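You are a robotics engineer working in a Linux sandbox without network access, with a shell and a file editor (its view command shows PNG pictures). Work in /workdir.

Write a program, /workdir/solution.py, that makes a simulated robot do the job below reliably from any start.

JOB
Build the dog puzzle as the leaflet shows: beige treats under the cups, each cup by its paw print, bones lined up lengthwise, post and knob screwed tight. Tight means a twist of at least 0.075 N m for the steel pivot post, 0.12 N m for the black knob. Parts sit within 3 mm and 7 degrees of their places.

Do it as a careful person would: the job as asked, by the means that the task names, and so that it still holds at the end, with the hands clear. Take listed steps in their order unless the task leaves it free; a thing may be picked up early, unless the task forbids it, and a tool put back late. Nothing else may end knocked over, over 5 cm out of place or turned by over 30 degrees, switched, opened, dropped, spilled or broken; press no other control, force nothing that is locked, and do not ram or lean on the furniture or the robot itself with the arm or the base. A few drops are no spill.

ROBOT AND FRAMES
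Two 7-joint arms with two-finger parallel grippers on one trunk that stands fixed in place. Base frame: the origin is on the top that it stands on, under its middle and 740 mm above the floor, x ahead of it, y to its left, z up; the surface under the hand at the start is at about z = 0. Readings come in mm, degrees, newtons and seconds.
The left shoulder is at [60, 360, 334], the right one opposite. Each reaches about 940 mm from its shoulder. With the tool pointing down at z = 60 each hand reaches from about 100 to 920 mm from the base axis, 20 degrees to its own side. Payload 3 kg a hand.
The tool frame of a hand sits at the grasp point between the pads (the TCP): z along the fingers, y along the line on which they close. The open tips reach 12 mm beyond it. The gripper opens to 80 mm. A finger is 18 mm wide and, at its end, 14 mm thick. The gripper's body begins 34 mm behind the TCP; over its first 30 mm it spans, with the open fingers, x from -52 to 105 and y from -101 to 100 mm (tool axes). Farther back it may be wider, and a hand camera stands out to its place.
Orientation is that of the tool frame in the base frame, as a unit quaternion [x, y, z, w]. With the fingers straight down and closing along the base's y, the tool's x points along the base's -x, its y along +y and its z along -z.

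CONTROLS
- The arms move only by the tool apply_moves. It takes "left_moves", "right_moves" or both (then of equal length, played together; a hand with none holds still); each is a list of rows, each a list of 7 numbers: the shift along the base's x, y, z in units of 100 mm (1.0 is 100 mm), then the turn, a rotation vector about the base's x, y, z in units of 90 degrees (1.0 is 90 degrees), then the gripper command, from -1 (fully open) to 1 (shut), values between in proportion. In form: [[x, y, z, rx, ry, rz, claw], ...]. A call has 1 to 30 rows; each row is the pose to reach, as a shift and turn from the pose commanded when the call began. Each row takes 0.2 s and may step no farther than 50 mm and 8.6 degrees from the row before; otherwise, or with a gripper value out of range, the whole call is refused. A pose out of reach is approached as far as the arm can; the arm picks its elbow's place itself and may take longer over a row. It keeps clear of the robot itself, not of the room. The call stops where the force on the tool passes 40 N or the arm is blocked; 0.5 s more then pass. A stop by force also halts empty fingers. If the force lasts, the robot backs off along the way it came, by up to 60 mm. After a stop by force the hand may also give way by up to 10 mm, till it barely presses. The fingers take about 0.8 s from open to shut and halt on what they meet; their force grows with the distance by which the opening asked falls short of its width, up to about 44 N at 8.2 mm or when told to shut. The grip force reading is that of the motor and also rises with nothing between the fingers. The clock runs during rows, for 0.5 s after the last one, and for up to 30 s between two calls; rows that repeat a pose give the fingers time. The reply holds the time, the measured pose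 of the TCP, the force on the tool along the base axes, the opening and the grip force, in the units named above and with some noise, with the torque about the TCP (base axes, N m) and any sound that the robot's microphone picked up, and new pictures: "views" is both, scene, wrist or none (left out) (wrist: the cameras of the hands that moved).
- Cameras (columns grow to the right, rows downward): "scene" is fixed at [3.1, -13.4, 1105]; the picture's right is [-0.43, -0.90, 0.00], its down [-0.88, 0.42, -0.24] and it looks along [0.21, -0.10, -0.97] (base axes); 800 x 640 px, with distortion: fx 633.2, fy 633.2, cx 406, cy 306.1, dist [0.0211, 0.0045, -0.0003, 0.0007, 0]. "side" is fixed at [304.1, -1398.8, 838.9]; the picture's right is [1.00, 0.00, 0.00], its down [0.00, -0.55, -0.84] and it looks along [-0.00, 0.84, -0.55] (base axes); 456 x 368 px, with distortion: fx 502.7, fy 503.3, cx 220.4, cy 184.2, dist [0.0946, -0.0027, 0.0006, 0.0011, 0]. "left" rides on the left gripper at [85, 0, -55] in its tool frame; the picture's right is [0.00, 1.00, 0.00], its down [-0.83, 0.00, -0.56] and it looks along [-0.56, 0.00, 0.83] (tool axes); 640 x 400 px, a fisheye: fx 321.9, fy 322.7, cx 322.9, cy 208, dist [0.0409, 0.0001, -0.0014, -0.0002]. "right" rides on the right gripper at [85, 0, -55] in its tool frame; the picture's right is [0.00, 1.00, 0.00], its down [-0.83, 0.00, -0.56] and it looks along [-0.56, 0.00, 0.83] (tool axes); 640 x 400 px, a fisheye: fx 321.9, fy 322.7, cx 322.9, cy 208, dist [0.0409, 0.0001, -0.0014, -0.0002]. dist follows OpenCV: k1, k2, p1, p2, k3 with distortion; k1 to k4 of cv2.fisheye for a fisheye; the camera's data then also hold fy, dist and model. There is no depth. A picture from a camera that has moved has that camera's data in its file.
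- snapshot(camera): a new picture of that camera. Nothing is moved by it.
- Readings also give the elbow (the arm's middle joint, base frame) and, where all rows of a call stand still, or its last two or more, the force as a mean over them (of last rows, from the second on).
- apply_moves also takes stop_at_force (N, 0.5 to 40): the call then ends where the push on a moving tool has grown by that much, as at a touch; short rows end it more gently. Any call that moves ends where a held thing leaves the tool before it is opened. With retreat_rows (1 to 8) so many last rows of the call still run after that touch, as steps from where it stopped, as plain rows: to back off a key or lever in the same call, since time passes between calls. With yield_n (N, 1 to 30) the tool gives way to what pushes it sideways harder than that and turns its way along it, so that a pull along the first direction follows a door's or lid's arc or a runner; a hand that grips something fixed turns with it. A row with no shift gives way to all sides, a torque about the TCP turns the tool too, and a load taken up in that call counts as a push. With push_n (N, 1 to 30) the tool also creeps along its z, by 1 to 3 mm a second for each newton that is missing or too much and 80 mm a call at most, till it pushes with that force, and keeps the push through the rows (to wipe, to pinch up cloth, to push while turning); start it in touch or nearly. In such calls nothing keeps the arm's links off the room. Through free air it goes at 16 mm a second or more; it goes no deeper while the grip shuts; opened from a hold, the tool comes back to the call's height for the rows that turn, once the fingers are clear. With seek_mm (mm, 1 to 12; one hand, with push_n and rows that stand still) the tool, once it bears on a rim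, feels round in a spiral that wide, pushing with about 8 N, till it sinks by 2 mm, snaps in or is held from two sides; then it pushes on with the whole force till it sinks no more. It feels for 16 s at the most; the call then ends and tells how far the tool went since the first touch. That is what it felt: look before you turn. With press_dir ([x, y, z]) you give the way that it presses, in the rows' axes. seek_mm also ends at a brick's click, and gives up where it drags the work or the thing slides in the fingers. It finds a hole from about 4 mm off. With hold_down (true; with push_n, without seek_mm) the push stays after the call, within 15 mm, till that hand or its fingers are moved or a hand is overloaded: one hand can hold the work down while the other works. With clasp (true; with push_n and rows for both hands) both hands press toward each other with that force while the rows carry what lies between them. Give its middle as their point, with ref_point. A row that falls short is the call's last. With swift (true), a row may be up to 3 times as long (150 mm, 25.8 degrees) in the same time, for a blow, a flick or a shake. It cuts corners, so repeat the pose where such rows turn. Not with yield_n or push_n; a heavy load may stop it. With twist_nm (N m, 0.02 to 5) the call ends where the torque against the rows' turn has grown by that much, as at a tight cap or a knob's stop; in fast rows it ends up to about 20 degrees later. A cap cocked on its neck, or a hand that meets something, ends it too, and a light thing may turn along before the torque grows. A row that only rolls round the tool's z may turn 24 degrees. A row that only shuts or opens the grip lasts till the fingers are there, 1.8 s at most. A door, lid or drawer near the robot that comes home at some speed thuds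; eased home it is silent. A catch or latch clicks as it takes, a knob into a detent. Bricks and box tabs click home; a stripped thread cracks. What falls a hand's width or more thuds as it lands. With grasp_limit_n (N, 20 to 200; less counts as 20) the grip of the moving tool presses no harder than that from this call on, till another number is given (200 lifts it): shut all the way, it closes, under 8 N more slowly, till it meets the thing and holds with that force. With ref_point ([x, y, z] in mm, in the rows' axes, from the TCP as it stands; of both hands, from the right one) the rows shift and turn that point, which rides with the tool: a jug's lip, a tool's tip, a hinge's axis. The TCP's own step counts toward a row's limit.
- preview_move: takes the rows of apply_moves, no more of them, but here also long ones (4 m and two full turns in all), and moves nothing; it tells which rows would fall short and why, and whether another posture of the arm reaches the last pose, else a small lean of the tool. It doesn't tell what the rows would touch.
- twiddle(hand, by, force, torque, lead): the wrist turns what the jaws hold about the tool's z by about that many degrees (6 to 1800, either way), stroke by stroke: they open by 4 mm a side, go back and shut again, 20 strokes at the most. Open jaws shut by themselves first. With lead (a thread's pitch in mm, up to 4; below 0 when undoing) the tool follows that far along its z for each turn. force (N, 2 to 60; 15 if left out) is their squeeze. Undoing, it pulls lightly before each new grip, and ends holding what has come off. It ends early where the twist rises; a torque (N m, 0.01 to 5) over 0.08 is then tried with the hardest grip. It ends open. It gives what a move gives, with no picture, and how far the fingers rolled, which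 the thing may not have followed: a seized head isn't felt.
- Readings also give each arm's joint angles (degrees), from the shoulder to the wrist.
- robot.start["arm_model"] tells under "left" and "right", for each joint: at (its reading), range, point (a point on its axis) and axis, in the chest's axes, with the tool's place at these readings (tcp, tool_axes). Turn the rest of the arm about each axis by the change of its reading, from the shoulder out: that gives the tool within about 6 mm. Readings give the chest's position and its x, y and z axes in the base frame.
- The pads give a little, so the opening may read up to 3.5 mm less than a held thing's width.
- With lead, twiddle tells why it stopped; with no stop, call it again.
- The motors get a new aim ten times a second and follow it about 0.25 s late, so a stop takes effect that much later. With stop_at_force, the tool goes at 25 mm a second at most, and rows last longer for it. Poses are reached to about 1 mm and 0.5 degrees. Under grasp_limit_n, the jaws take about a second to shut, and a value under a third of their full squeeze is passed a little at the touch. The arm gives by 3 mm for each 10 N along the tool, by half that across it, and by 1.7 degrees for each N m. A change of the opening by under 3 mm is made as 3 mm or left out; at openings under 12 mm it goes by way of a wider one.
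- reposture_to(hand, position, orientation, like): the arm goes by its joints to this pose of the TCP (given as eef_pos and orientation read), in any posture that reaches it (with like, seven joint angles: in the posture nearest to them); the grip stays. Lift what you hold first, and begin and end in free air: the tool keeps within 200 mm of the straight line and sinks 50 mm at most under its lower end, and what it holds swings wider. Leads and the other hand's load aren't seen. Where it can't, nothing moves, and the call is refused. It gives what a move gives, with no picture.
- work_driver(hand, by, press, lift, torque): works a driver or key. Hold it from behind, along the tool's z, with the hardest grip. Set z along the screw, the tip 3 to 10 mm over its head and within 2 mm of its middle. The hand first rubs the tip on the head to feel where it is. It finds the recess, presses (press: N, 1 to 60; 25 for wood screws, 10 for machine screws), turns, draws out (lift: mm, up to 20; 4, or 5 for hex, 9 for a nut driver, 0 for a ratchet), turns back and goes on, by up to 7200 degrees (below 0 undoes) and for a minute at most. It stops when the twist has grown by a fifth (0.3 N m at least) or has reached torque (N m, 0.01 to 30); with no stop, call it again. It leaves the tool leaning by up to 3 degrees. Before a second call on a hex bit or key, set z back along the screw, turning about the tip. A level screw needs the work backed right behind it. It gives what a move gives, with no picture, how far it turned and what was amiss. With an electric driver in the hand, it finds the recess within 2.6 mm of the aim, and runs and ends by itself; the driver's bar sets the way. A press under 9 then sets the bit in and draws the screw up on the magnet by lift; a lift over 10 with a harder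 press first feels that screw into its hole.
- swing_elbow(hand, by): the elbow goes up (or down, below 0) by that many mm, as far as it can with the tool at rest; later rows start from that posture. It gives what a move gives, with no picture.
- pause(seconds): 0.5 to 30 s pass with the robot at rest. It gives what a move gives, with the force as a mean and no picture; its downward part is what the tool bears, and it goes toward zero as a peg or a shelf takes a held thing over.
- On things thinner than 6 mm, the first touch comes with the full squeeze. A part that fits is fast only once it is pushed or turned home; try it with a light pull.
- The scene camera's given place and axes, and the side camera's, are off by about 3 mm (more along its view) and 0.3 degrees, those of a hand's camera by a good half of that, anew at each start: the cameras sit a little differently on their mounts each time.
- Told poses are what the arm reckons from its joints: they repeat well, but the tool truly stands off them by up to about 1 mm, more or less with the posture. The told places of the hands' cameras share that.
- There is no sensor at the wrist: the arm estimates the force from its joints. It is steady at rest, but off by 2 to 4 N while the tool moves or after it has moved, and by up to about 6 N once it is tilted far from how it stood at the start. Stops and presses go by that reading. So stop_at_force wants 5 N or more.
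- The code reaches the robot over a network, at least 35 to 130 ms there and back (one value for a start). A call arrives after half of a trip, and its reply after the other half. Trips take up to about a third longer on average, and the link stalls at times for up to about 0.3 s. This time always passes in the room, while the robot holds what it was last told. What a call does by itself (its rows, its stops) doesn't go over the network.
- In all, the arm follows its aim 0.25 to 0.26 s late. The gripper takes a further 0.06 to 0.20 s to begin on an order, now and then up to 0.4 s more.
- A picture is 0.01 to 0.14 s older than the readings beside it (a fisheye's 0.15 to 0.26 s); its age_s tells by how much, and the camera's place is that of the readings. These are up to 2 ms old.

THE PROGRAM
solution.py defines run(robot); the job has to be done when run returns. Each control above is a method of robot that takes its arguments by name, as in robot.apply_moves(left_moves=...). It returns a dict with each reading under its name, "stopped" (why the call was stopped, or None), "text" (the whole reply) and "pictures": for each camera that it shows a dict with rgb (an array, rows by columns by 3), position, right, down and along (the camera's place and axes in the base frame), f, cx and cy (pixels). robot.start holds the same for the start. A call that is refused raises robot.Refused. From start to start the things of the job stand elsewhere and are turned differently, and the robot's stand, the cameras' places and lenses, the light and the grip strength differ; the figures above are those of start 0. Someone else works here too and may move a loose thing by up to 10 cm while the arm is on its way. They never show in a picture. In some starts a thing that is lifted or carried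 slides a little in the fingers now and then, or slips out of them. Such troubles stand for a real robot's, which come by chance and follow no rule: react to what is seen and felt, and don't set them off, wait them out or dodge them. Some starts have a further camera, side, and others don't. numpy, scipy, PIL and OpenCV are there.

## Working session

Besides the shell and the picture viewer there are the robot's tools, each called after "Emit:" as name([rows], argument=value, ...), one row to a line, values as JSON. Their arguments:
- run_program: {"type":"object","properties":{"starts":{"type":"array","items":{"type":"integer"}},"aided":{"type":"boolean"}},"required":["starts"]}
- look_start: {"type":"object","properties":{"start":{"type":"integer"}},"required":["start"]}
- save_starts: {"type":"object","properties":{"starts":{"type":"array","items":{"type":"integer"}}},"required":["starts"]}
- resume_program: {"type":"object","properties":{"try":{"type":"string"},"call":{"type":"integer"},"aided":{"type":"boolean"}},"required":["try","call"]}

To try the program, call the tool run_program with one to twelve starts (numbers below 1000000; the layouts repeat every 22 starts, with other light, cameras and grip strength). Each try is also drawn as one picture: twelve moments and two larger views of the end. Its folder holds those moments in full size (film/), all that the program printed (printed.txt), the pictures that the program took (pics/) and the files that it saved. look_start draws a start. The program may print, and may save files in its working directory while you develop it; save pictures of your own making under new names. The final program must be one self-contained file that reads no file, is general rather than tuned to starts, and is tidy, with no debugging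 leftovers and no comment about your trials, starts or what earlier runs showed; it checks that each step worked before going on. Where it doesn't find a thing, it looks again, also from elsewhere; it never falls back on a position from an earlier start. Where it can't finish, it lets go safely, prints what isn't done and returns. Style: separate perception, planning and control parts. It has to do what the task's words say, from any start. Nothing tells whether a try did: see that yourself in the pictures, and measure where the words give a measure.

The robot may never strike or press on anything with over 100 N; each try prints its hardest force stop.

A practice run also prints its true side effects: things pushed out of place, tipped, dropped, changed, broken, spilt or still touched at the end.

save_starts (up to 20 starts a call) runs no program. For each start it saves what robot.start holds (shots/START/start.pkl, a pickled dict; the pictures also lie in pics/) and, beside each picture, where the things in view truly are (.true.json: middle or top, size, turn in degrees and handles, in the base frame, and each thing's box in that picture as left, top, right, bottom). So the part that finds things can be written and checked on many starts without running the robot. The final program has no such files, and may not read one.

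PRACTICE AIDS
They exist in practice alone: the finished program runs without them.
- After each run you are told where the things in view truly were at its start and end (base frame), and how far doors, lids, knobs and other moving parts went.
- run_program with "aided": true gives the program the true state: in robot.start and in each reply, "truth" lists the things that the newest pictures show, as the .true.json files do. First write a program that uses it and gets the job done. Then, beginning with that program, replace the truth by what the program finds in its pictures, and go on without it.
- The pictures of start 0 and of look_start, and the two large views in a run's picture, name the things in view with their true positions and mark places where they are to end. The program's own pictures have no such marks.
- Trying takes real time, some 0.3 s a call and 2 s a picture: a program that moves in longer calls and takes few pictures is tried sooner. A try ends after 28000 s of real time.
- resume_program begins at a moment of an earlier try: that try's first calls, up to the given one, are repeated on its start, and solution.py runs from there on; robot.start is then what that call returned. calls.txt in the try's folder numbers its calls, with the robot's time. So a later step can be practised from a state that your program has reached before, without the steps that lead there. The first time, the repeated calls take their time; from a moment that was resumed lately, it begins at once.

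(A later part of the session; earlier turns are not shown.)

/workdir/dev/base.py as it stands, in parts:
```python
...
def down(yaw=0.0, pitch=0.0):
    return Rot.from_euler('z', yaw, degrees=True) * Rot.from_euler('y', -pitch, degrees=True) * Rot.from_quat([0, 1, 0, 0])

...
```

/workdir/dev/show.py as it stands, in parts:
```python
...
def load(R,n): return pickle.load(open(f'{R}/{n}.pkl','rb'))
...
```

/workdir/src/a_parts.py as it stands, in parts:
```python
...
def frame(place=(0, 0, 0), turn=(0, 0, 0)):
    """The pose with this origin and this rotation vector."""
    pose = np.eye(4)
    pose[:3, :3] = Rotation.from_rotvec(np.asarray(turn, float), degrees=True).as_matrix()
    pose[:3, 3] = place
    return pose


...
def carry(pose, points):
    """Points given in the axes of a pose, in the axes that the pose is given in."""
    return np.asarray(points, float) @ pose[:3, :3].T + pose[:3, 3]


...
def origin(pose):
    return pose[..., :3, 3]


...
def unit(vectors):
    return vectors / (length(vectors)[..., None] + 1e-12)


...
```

View /workdir/tmp/a.jpg

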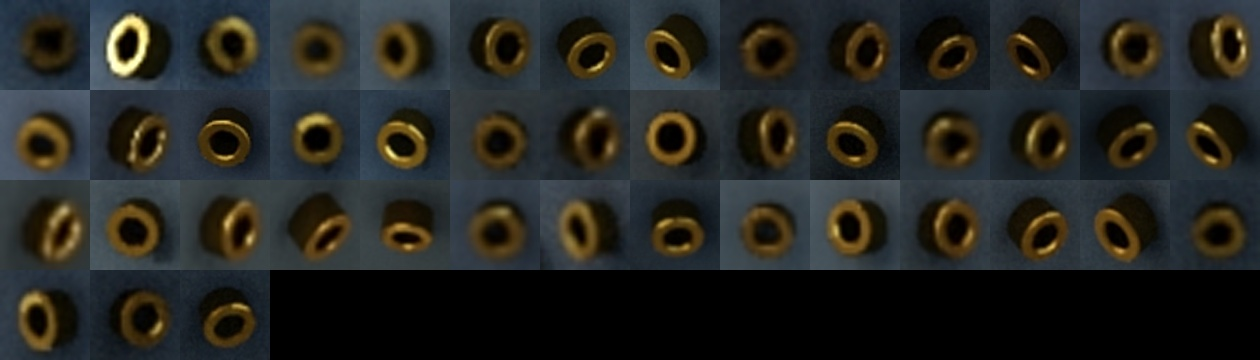

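```bash
cd /workdir
cat > dev/e8.py <<'E'
def run(robot):
    rng=np.random.default_rng(1)
    log=[]; last=robot.start
    aim={h:(np.array(last[h+'_eef_pos'],float),Rot.from_quat(last[h+'_orientation'])) for h in('left','right')}
    def go(h,p,R,step=45,hold=2):
        nonlocal last
        p=np.array(p,float); p0,R0=aim[h]; rv=(R*R0.inv()).as_rotvec(degrees=True)
        n=int(max(1,np.ceil(np.linalg.norm(p-p0)/step),np.ceil(np.linalg.norm(rv)/8)))
        rows=[[*((p-p0)*k/n/100).tolist(),*(rv*k/n/90).tolist(),-1.0] for k in range(1,n+1)]; rows+=[rows[-1]]*hold
        q0=last[h+'_joint angles']; t0=last['time_s']
        last=robot.apply_moves(**{h+'_moves':rows})
        log.append(dict(h=h,p0=p0,R0=R0.as_quat(),p=p,R=R.as_quat(),q0=q0,q=last[h+'_joint angles'],mp=last[h+'_eef_pos'],mR=last[h+'_orientation'],stop=last['stopped'],n=len(rows),dt=last['time_s']-t0,text=last['text'][:300]))
        aim[h]=(p,R)
        if last['stopped'] or np.linalg.norm(p-last[h+'_eef_pos'])>5:
            print('STOP',h,p,last[h+'_eef_pos'],last['stopped']); aim[h]=(np.array(last[h+'_eef_pos'],float),Rot.from_quat(last[h+'_orientation']))
    for h,s in(('left',1),('right',-1)):
        go(h,aim[h][0]*[1,1,0]+[0,0,450],down()); go(h,(400,s*330,600),down())
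        print(h,'park',last[h+'_joint angles'],last[h+'_elbow'])
    for h,s in(('left',1),('right',-1)):
        yaw=0
        for i in range(14):
            while True:
                p=np.array([rng.uniform(180,480),s*rng.uniform(-330,330)]); d=p-(60,s*360)
                if 290<np.linalg.norm(d)<760: break
            az=np.degrees(np.arctan2(d[1],d[0])); yaw=np.clip(az-s*45+rng.uniform(-120,120),yaw-160,yaw+160)
            R=down(yaw,rng.choice([0,0,-25,15]))
            go(h,(*p,280),R); go(h,(*p,190),R,step=20); go(h,(*p,165),R,step=5); go(h,(*p,280),R,hold=0)
        go(h,(350,s*100,400),down(yaw/2)); go(h,(400,s*330,600),down())
        print(h,'park',last[h+'_joint angles'],last[h+'_elbow'])
    def pv(rows):
        r=robot.preview_move(right_moves=rows); print({k:v for k,v in r.items() if k not in('pictures',) and not k.startswith(('left','right','chest'))})
    pv([[0,0,-2,0,0,0,-1]])
    pv([[0,0,-2,0,0,0,-1],[0,0,-2,0,0,1,-1],[0,0,-2,0,0,2,-1],[0,0,-2,0,0,-1.8,-1],[0,0,-2,0,0,-1,-1]])
    pv([[0,0,-2,0,0,0,-1],[-2,0,-5,0,0,0,-1]])
    pv([[-1,3.3,-3,0,0,0,-1],[-3.3,3.3,-5,0,0,0,-1]])
    pickle.dump(dict(log=log,start={k:v for k,v in robot.start.items() if k!='pictures'}),open('log.pkl','wb'))
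E
cat dev/base.py dev/e8.py > solution.py
```

```text
(no output)
```

Emit:
run_program(starts=[4], aided=true)

```text
start 4: the program ran to its end; ended at 251 s after 124 calls; force stops 0; side effects: none; picture: runs/010_start4/film.png
truly, at the start (base frame, mm): puzzle board middle [257.0, 181.0, 15.0], turned 89.0 degrees; beige dog treat middle [188.0, 377.0, 8.0], turned 138.0 degrees; red hiding cup middle [318.0, 570.0, 26.0], turned -77.0 degrees; beige dog treat middle [149.0, 477.0, 8.0], turned -141.0 degrees; blue hiding cup middle [132.0, 587.0, 26.0], turned 16.0 degrees; beige dog treat middle [241.0, 419.0, 8.0], turned -47.0 degrees; yellow hiding cup middle [425.0, 359.0, 26.0], turned -111.0 degrees; beige dog treat middle [283.0, 480.0, 8.0], turned -108.0 degrees; green hiding cup middle [532.0, 568.0, 26.0], turned 165.0 degrees; orange treat bone middle [210.0, -105.0, 11.0], turned 80.0 degrees; brown dog treat middle [357.0, 391.0, 8.0], turned -80.0 degrees; brown dog treat middle [356.0, 439.0, 8.0], turned 144.0 degrees; teal treat bone middle [304.0, -137.0, 11.0], turned -98.0 degrees; brown dog treat middle [516.0, 343.0, 8.0], turned 75.0 degrees; brown dog treat middle [452.0, 542.0, 8.0], turned -93.0 degrees; white cover bone middle [434.0, -200.0, 8.0], turned -31.0 degrees
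truly, at the end (base frame, mm): puzzle board middle [257.0, 181.0, 15.0], turned 89.0 degrees; beige dog treat middle [188.0, 377.0, 8.0], turned 138.0 degrees; red hiding cup middle [318.0, 570.0, 26.0], turned -77.0 degrees; beige dog treat middle [149.0, 477.0, 8.0], turned -141.0 degrees; blue hiding cup middle [132.0, 587.0, 26.0], turned 16.0 degrees; beige dog treat middle [241.0, 419.0, 8.0], turned -47.0 degrees; yellow hiding cup middle [425.0, 359.0, 26.0], turned -111.0 degrees; beige dog treat middle [283.0, 480.0, 8.0], turned -108.0 degrees; green hiding cup middle [532.0, 568.0, 26.0], turned 165.0 degrees; orange treat bone middle [210.0, -105.0, 11.0], turned 80.0 degrees; brown dog treat middle [357.0, 391.0, 8.0], turned -80.0 degrees; brown dog treat middle [356.0, 439.0, 8.0], turned 144.0 degrees; teal treat bone middle [304.0, -137.0, 11.0], turned -98.0 degrees; brown dog treat middle [516.0, 343.0, 8.0], turned 75.0 degrees; brown dog treat middle [452.0, 542.0, 8.0], turned -93.0 degrees; white cover bone middle [434.0, -200.0, 8.0], turned -31.0 degrees
ld fall short: row 2 (row 2: the arm would meet the robot's body; short by 229.0 mm and 0.0 degrees; no clear posture reaches the last pose from here; it does with the tool turned by [-21.0, 21.0, 0.0] degrees about the base axes)", 'truth': [{'name': 'puzzle board', 'centre': [257.0, 181.0, 15.0], 'size': [324.0, 164.0, 30.0], 'yaw': 89.0, 'tilt': 0, 'foot_top_z': [0.0, 30.0]}, {'name': 'beige dog treat', 'centre': [188.0, 377.0, 8.0], 'size': [25.0, 25.0, 15.0], 'yaw': 138.0, 'tilt': 0, 'foot_top_z': [0.0, 15.0]}, {'name': 'red hiding cup', 'centre': [318.0, 570.0, 26.0], 'size': [50.0, 50.0, 51.0], 'yaw': -77.0, 'tilt': 0, 'foot_top_z': [0.0, 51.0]}, {'name': 'beige dog treat', 'centre':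 [149.0, 477.0, 8.0], 'size': [25.0, 25.0, 15.0], 'yaw': -141.0, 'tilt': 0, 'foot_top_z': [0.0, 15.0]}, {'name': 'blue hiding cup', 'centre': [132.0, 587.0, 26.0], 'size': [50.0, 50.0, 51.0], 'yaw': 16.0, 'tilt': 0, 'foot_top_z': [0.0, 51.0]}, {'name': 'beige dog treat', 'centre': [241.0, 419.0, 8.0], 'size': [25.0, 25.0, 15.0], 'yaw': -47.0, 'tilt': 0, 'foot_top_z': [0.0, 15.0]}, {'name': 'yellow hiding cup', 'centre': [425.0, 359.0, 26.0], 'size': [50.0, 50.0, 51.0], 'yaw': -111.0, 'tilt': 0, 'foot_top_z': [0.0, 51.0]}, {'name': 'beige dog treat', 'centre': [283.0, 480.0, 8.0], 'size': [25.0, 25.0, 15.0], 'yaw': -108.0, 'tilt': 0, 'foot_top_z': [0.0, 15.0]}, {'name': 'green hiding cup', 'centre': [532.0, 568.0, 26.0], 'size': [50.0, 50.0, 51.0], 'yaw': 165.0, 'tilt': 0, 'foot_top_z': [0.0, 51.0]}, {'name': 'orange treat bone', 'centre': [210.0, -105.0, 11.0], 'size': [148.0, 52.0, 21.0], 'yaw': 80.0, 'tilt': 0, 'foot_top_z': [0.0, 21.0]}, {'name': 'brown dog treat', 'centre': [357.0, 391.0, 8.0], 'size': [25.0, 25.0, 15.0], 'yaw': -80.0, 'tilt': 0, 'foot_top_z': [0.0, 15.0]}, {'name': 'brown dog treat', 'centre': [356.0, 439.0, 8.0], 'size': [25.0, 25.0, 15.0], 'yaw': 144.0, 'tilt': 0, 'foot_top_z': [0.0, 15.0]}, {'name': 'teal treat bone', 'centre': [304.0, -137.0, 11.0], 'size': [148.0, 52.0, 21.0], 'yaw': -98.0, 'tilt': 0, 'foot_top_z': [0.0, 21.0]}, {'name': 'brown dog treat', 'centre': [516.0, 343.0, 8.0], 'size': [25.0, 25.0, 15.0], 'yaw': 75.0, 'tilt': 0, 'foot_top_z': [0.0, 15.0]}, {'name': 'brown dog treat', 'centre': [452.0, 542.0, 8.0], 'size': [25.0, 25.0, 15.0], 'yaw': -93.0, 'tilt': 0, 'foot_top_z': [0.0, 15.0]}, {'name': 'white cover bone', 'centre': [434.0, -200.0, 8.0], 'size': [148.0, 52.0, 15.0], 'yaw': -31.0, 'tilt': 0, 'foot_top_z': [0.0, 15.0]}]}
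```

```bash
cd /workdir && sed "s/, 'truth'.*//" runs/010_start4/printed.txt; df -h /workdir | tail -1; cat > src/c_kin.py <<'E'
# =============================================================================
# Planning
# =============================================================================


def tool_poses(places, yaws, pitches):
    """Tool poses, in bulk.  At pitch 0 the fingers point down; above 0 the hand leans to its camera's side."""
    places = np.atleast_2d(places)
    angles = np.stack(np.broadcast_arrays(yaws, 180 - np.asarray(pitches), places[:, 0])[:2], 1)
    poses = np.tile(np.eye(4), (len(angles), 1, 1))
    poses[:, :3, :3] = Rotation.from_euler("ZY", angles, degrees=True).as_matrix()
    poses[:, :3, 3] = places
    return poses


def tool_pose(place, yaw=0.0, pitch=0.0):
    return tool_poses(place, yaw, pitch)[0]


class Kinematics:
    """One arm's joints, from the robot's own model.  All methods take many postures at once."""

    def __init__(self, start, side):
        model = start["arm_model"][side]
        chest = frame(start["chest position"])
        chest[:3, :3] = np.array(start["chest axes"]).T
        self.at = np.array(model["at"], float)
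        self.low, self.high = np.array(model["range"], float).T
        self.points = carry(chest, model["point"])
        self.axes = unit(np.array(model["axis"]) @ chest[:3, :3].T)
        self.tool = frame(start[side + "_eef_pos"], Rotation.from_quat(start[side + "_orientation"]).as_rotvec(degrees=True))
        self.shoulder = self.points[0]
        self.cross = np.cross(np.eye(3)[None], self.axes[:, None])

    def chain(self, joints):
        """The tool's poses, and the points and axes of the joints."""
        angles = np.radians(joints - self.at)[..., None, None]
        turns = np.eye(3) + np.sin(angles) * self.cross + (1 - np.cos(angles)) * (self.cross @ self.cross)
        turn, shift = np.tile(np.eye(3), (len(joints), 1, 1)), np.zeros((len(joints), 3))
        points, axes = np.zeros((2, len(joints), 7, 3))
        for k in range(7):
            points[:, k], axes[:, k] = turn @ self.points[k] + shift, turn @ self.axes[k]
            turn = turn @ turns[:, k]
            shift = points[:, k] - turn @ self.points[k]
        links = np.tile(np.eye(4), (len(joints), 1, 1))
        links[:, :3, :3], links[:, :3, 3] = turn, shift
        return links @ self.tool, points, axes

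    def errors(self, joints, goals):
        """What the tool lacks of its goals (in m and rad), and how the joints act on that."""
        tools, points, axes = self.chain(joints)
        turn = Rotation.from_matrix(goals[:, :3, :3] @ tools[:, :3, :3].transpose(0, 2, 1)).as_rotvec()
        slopes = np.concatenate([np.cross(axes, origin(tools)[:, None] - points) / 1000, axes], 2)
        return np.c_[(origin(goals) - origin(tools)) / 1000, turn], slopes.transpose(0, 2, 1)
E
cat > tmp/k1.py <<'E'
import pickle
exec(open('src/a_parts.py').read()+open('src/c_kin.py').read())
np.set_printoptions(precision=1,suppress=True,linewidth=190)
D=pickle.load(open('runs/010_start4/log.pkl','rb'))
K={h:Kinematics(D['start'],h) for h in('left','right')}
print(tool_pose((0,0,0),30,-34)[:3,:3]-(Rotation.from_euler('z',30,degrees=True)*Rotation.from_euler('y',34,degrees=True)*Rotation.from_quat([0,1,0,0])).as_matrix())
E=[]
for i,l in enumerate(D['log']):
    k=K[l['h']]; q=np.array([l['q0']],float)
    R0,R1=Rotation.from_quat(l['R0']),Rotation.from_quat(l['R']); rv=(R1*R0.inv()).as_rotvec()
    for s in np.linspace(0,1,60):
        G=frame(l['p0']+s*(l['p']-l['p0']),(Rotation.from_rotvec(s*rv)*R0).as_rotvec(degrees=True))[None]
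        for _ in range(2):
            e,J=k.errors(q,G); q=np.clip(q+np.degrees(np.linalg.pinv(J[0])@e[0]),k.low,k.high)
    fk=origin(k.chain(np.array([l['q']]))[0])[0]-l['mp']
    er=(Rotation.from_quat(l['mR'])*R1.inv()).as_rotvec(degrees=True)
    E.append(np.r_[l['mp']-l['p'],er])
    if np.linalg.norm(l['p']-l['p0'])>130 or i<12: print(l['h'][0],l['p'].round(),np.array(l['q']),'model-true',q[0]-l['q'],'fk',fk,'err',l['mp']-l['p'],l['n'],round(l['dt'],1))
E=np.array(E); np.set_printoptions(precision=2)
for j in range(4):
    e=np.vstack([E[4+j:60:4],E[62+j:118:4]]); print(j,np.median(e,0),np.percentile(abs(e),80,axis=0),abs(e).max(0))
E
python3 tmp/k1.py
```

```text
left park [-12.1, -34.0, 10.5, 110.5, 6.0, 103.0, -2.0] [-44.0, 321.9, 641.2]
right park [24.4, -34.3, -11.7, 110.7, -6.7, 103.0, 13.1] [-34.8, -421.1, 640.9]
STOP left [363.90099032 275.41648516 190.        ] [364.0, 275.5, 264.3] None
STOP left [363.90099032 275.41648516 165.        ] [363.9, 275.5, 264.2] None
STOP left [ 317.80076487 -288.84927776  280.        ] [318.3, -282.5, 280.9] None
STOP left [ 317.80076487 -288.84927776  280.        ] [316.8, -288.1, 262.1] None
left park [51.5, -39.7, -26.4, 109.7, -17.2, 106.4, 25.8] [-2.0, 496.1, 623.9]
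STOP right [ 294.12728097 -148.69399913  280.        ] [294.1, -149.0, 172.1] None
right park [130.5, 42.7, -150.3, 109.6, 21.0, 108.0, -20.2] [-14.1, -210.0, 615.0]
{'stopped': None, 'text': 'every row is in reach', 'every row is in reach': ''
{'stopped': None, 'text': 'every row is in reach', 'every row is in reach': ''
{'stopped': None, 'text': "right hand would fall short: row 2 (row 2: the arm would meet the robot's body; short by 170.0 mm and 0.0 degrees; no clear posture reaches the last pose from here)"
{'stopped': None, 'text': "right hand would fall short: row 2 (row 2: the arm would meet the robot's body; short by 229.0 mm and 0.0 degrees; no clear posture reaches the last pose from here; it does with the tool turned by [-21.0, 21.0, 0.0] degrees about the base axes)"
/dev/vda        252G  1.8G   80G   3% /
[[-0. -0.  0.]
 [-0.  0.  0.]
 [-0. -0. -0.]]
l [474. 499. 450.] [-18.1 -22.5  -0.4 124.6  -0.1  77.9 -18.4] model-true [-0.4  0.1  0.3  0.   0.1 -0.1 -0.1] fk [-0.2  0.1  0.3] err [-0.1 -0.3  0.3] 5 1.6
l [400. 330. 600.] [-12.1 -34.   10.5 110.5   6.  103.   -2. ] model-true [-0.7 -0.   0.4  0.1  0.2 -0.  -0.3] fk [-0.1  0.1 -0. ] err [-0.2 -0.6  0.5] 8 2.2
r [554.  82. 450.] [37.7 19.8  5.2 74.6 -1.8 85.6 42.8] model-true [ 0.4  0.2 -0.4 -0.2  0.1  0.1 -0.1] fk [ 0.6 -0.3  0.6] err [-0.5 -0.6 -0.4] 5 1.5
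r [ 400. -330.  600.] [ 24.4 -34.3 -11.7 110.7  -6.7 103.   13.1] model-true [ 0.2 -0.  -0.2 -0.  -0.2 -0.   0.1] fk [ 0.2  0.7 -0.1] err [-0.5 -0.1 -0.1] 13 3.2
l [274. -51. 280.] [ -1.3 -22.6  61.6 137.9  24.4  55.9  15.1] model-true [ 0.9  0.5 -0.8  0.1 -0.9 -0.3  0.8] fk [ 0.2  0.2 -0.1] err [-0.4 -0.4 -0.1] 14 3.4
l [274. -51. 190.] [-18.5  -7.3  81.8 143.4  12.1  38.3  24.6] model-true [ 0.6  0.2 -0.5  0.1 -0.6 -0.1  0.7] fk [ 0.  -0.3  0.2] err [ 0.2  0.  -0.1] 7 1.9
l [274. -51. 165.] [-40.1  -9.5 104.1 143.9  16.6  34.9  21.5] model-true [-0.7  0.3  0.7  0.  -0.9 -0.2  0.9] fk [0.7 0.2 0.2] err [-0.1  0.1  0.1] 7 2.0
l [274. -51. 280.] [ -0.7 -22.7  61.2 138.2  24.1  55.5  15.4] model-true [-1.  -0.3  0.7 -0.3  0.5  0.4 -0.3] fk [-0.5  0.4 -0.4] err [-0.2 -0.1  0.1] 3 1.4
l [ 345. -312.  280.] [ 33.8  47.4  51.7  72.3 -36.6  76.7  33. ] model-true [-0.4  0.6  1.  -0.2 -0.7  0.5  0.2] fk [0.  0.3 0.4] err [ 0.6 -0.2 -0.3] 9 2.5
l [ 345. -312.  190.] [ 33.4  52.7  49.4  77.5 -40.8  67.9  35.5] model-true [ 0.4 -0.3 -0.6  0.   0.8 -0.1 -0.4] fk [ 0.3  0.2 -0.1] err [ 0.3 -0.5  0.3] 7 2.0
l [ 345. -312.  165.] [ 33.9  54.1  48.   78.4 -41.6  65.5  36. ] model-true [-0.1  0.4  0.4 -0.3 -0.2  0.4 -0.1] fk [-0.1 -0.2  0. ] err [0.  0.4 0.4] 7 2.0
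l [ 345. -312.  280.] [ 33.3  47.7  52.6  72.5 -37.2  76.8  33.3] model-true [ 0.4 -0.  -0.5 -0.4  0.4  0.2 -0.4] fk [-0.2 -0.1 -0.1] err [-0.3  0.3  0.1] 3 1.1
l [ 341. -112.  280.] [-12.4  12.   74.  121.9 -14.3  55.3  34.3] model-true [ 0.5 -0.  -0.5 -0.1  0.4  0.3 -0.1] fk [ 0.2 -0.3  0. ] err [-0.1 -0.2  0.5] 7 2.0
l [ 316. -242.  280.] [ 12.6  43.9  70.5  95.2 -43.1  73.  -43. ] model-true [-0.3  0.3  0.5  0.1 -0.5  0.1  0.1] fk [ 0.5  0.3 -0.4] err [ 0.2 -0.1 -0.5] 15 3.6
l [468. 148. 280.] [-74.   41.6 107.7 136.4 -43.8  66.3  -2.3] model-true [-0.2 -0.5  0.1 -0.   0.6 -0.3 -0.3] fk [ 0.2  0.3 -0.2] err [0.  0.2 0.1] 11 2.8
l [ 263. -224.  280.] [ 18.7  26.   59.  106.  -25.4  62.4  84.2] model-true [-0.6  0.5  0.8 -0.1 -0.3  0.1  0.3] fk [-0.2  0.5 -0.3] err [-0.1 -0.1  0.1] 12 3.0
l [215.  82. 280.] [  6.3 -31.9  47.1 145.6  24.7  85.1  -4. ] model-true [-66.8  74.1  74.5   0.4 -45.2  -2.2  47.2] fk [-0.1  0.3  0.2] err [ 0.3 -0.5  0.1] 9 2.7
l [364. 275. 280.] [  51.8  -62.4  -37.1  173.6  -60.4   55.9 -111.1] model-true [-30.1   8.   32.6   0.4  34.9 -19.4 -23.6] fk [ 0.3 -0.2  0.3] err [-0.  -0.2 -0.2] 19 4.5
l [ 318. -289.  280.] [ 77.3  61.4 -24.6  29.7  14.1 115.3 -17. ] model-true [  6.4 -12.9  -0.3  26.1  -2.8 -11.6  -1.5] fk [0.2 0.3 0.1] err [0.5 6.3 0.9] 15 4.2
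l [436.  61. 280.] [ 72.7  -9.5 -33.6 135.8  -6.8  52.3 -97.5] model-true [-5.5  0.6  5.4 -0.   1.4 -0.1 -1. ] fk [-0.1 -0.3  0.1] err [0.1 0.5 0. ] 11 3.3
l [385. 189. 280.] [ 58.7 -34.6 -22.9 159.8 -46.9  54.4 -79.1] model-true [ 1.  -0.3 -0.8 -0.1 -0.5  0.6  0.4] fk [ 0.4  0.1 -0.3] err [ 0.  -0.2 -0.4] 17 4.0
l [ 237. -276.  280.] [ 79.7  16.9  -3.8 107.4 -12.7  45.2  50.3] model-true [ 0.6  0.  -0.6 -0.1  0.5  0.1 -0.4] fk [ 1.   0.5 -0.5] err [-0.3 -0.  -0.5] 17 4.0
l [350. 100. 400.] [ 63.8 -32.3 -18.3 138.4 -10.2  72.9  34.1] model-true [-1.7  0.3  1.3 -0.   0.9 -0.2 -0.8] fk [-0.4  0.2 -0. ] err [-0.4 -0.2  0. ] 12 3.0
l [400. 330. 600.] [ 51.5 -39.7 -26.4 109.7 -17.2 106.4  25.8] model-true [ 0.6 -0.3 -0.2  0.1 -0.2 -0.   0.3] fk [-0.2  0.3 -0.2] err [0.3 0.3 0.1] 9 2.4
r [ 438. -249.  280.] [ 34.5 -10.4 -11.6 136.1 -15.3  76.4 -24.6] model-true [ 2.4 -0.  -2.4 -0.1 -0.3  0.1  0.2] fk [ 0.1 -0.1  0.3] err [-0.4  0.2 -0.2] 10 2.5
r [182. -96. 280.] [ 74.9 -46.5 -10.2 166.7  -8.5  59.6 -90.8] model-true [ 0.4  0.  -0.5 -0.1 -0.5  0.   0.3] fk [-0.2 -0.   0.6] err [-0.6  0.1 -0.6] 16 3.8
r [431. 144. 280.] [ 75.3  36.4 -34.2  77.5  24.7  96.9   9.4] model-true [ 1.1  0.5 -1.7 -0.   0.9  0.2 -0.5] fk [ 0.4 -0.1  0.4] err [-0.3  0.   0. ] 19 4.4
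r [ 422. -306.  280.] [ 58.9 -26.7 -54.1 141.7  -5.3  74.2  44.1] model-true [-0.9  0.6  0.8 -0.   0.7 -0.1 -0.5] fk [0.5 0.3 0.4] err [-0.5 -0.3 -0.3] 13 3.1
r [307. -59. 280.] [ 71.3 -25.6 -20.5 151.6 -11.   53.1  77.8] model-true [-0.1  0.1  0.1 -0.1  0.1 -0.  -0.1] fk [-0.2 -0.2  0.4] err [-0.5 -0.1 -0.7] 9 2.4
r [ 456. -216.  280.] [ 77.  -32.4 -48.1 150.3 -57.9  59.4 -75. ] model-true [ 0.1 -0.1 -0.1  0.  -0.3  0.1  0.1] fk [-0.2  0.3 -0. ] err [-0.2  0.1 -0.2] 23 5.1
r [378. 168. 280.] [  99.7   26.7  -52.   100.6   35.5   73.9 -132.6] model-true [-0.3 -0.1  0.3 -0.1 -0.3  0.   0.2] fk [-0.4  0.4 -0.2] err [-0.7  0.1 -0.5] 11 2.8
r [429. 289. 280.] [  87.7   48.9  -45.6   65.5   33.4   78.2 -137.4] model-true [ 0.  -0.1 -0.1  0.1  0.  -0.1 -0.1] fk [-0.8  0.4 -0.2] err [ 0.  -0.1 -0.6] 5 1.5
r [229.  82. 280.] [ 163.6   50.  -104.2  133.    51.1   72.4  -38.6] model-true [ 0.4 -9.2 -1.1  1.2 -7.5 -6.3  5.3] fk [ 0.3  0.2 -0.1] err [-0.1  0.1  0. ] 17 4.0
r [ 294. -149.  280.] [ 163.8   82.  -112.6  156.7   44.3   79.4 -116.9] model-true [ 0.2 -6.5 -1.5  0.8 -4.9 -4.5  4.3] fk [0.2 0.4 0.6] err [-0.4  0.3  0.1] 16 3.8
r [ 370. -205.  280.] [ 141.6   81.5 -119.8  162.1   71.8   82.3  -57.4] model-true [-2.1  3.2  0.7 -0.2  1.7  3.4 -1. ] fk [0.  0.2 0.2] err [-0.3  0.5  0.3] 15 3.5
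r [253. 160. 280.] [129.   51.4 -86.8 103.9  60.5 102.7  17.8] model-true [-0.6 12.4 -7.5 -1.2  8.9  9.8 -3.8] fk [-0.5  0.7  0.4] err [-0.8 -0.3 -0.2] 11 2.8
r [ 350. -100.  400.] [ 148.    60.7 -128.2  134.9   43.4   92.1   -4.3] model-true [ 5.4 -5.6 -1.7  0.7 -4.3 -4.4  4.1] fk [0.2 0.4 0.4] err [-0.8 -0.4  0.1] 9 2.4
r [ 400. -330.  600.] [ 130.5   42.7 -150.3  109.6   21.   108.   -20.2] model-true [ 3.5 -1.3 -1.3  0.1 -1.8 -0.9  2.1] fk [0.4 0.6 0.6] err [-0.6 -0.3 -0.6] 9 2.3
0 [-0.15 -0.09 -0.15  0.05 -0.01  0.01] [0.52 0.42 0.5  0.18 0.16 0.18] [0.76 6.35 0.9  0.31 0.23 1.32]
1 [-0.05 -0.03 -0.15  0.   -0.   -0.02] [0.26 0.41 0.56 0.14 0.16 0.16] [ 0.8   0.88 74.3   0.21  0.25  0.31]
2 [-0.02 -0.02 -0.1   0.   -0.   -0.02] [0.37 0.41 0.46 0.12 0.15 0.17] [ 0.7   0.64 99.2   0.24  0.23  0.32]
3 [-0.15  0.08  0.05  0.01 -0.12 -0.03] [0.6  0.49 0.46 0.18 0.21 0.15] [  1.     0.81 107.9    0.33   0.34   0.32]
```

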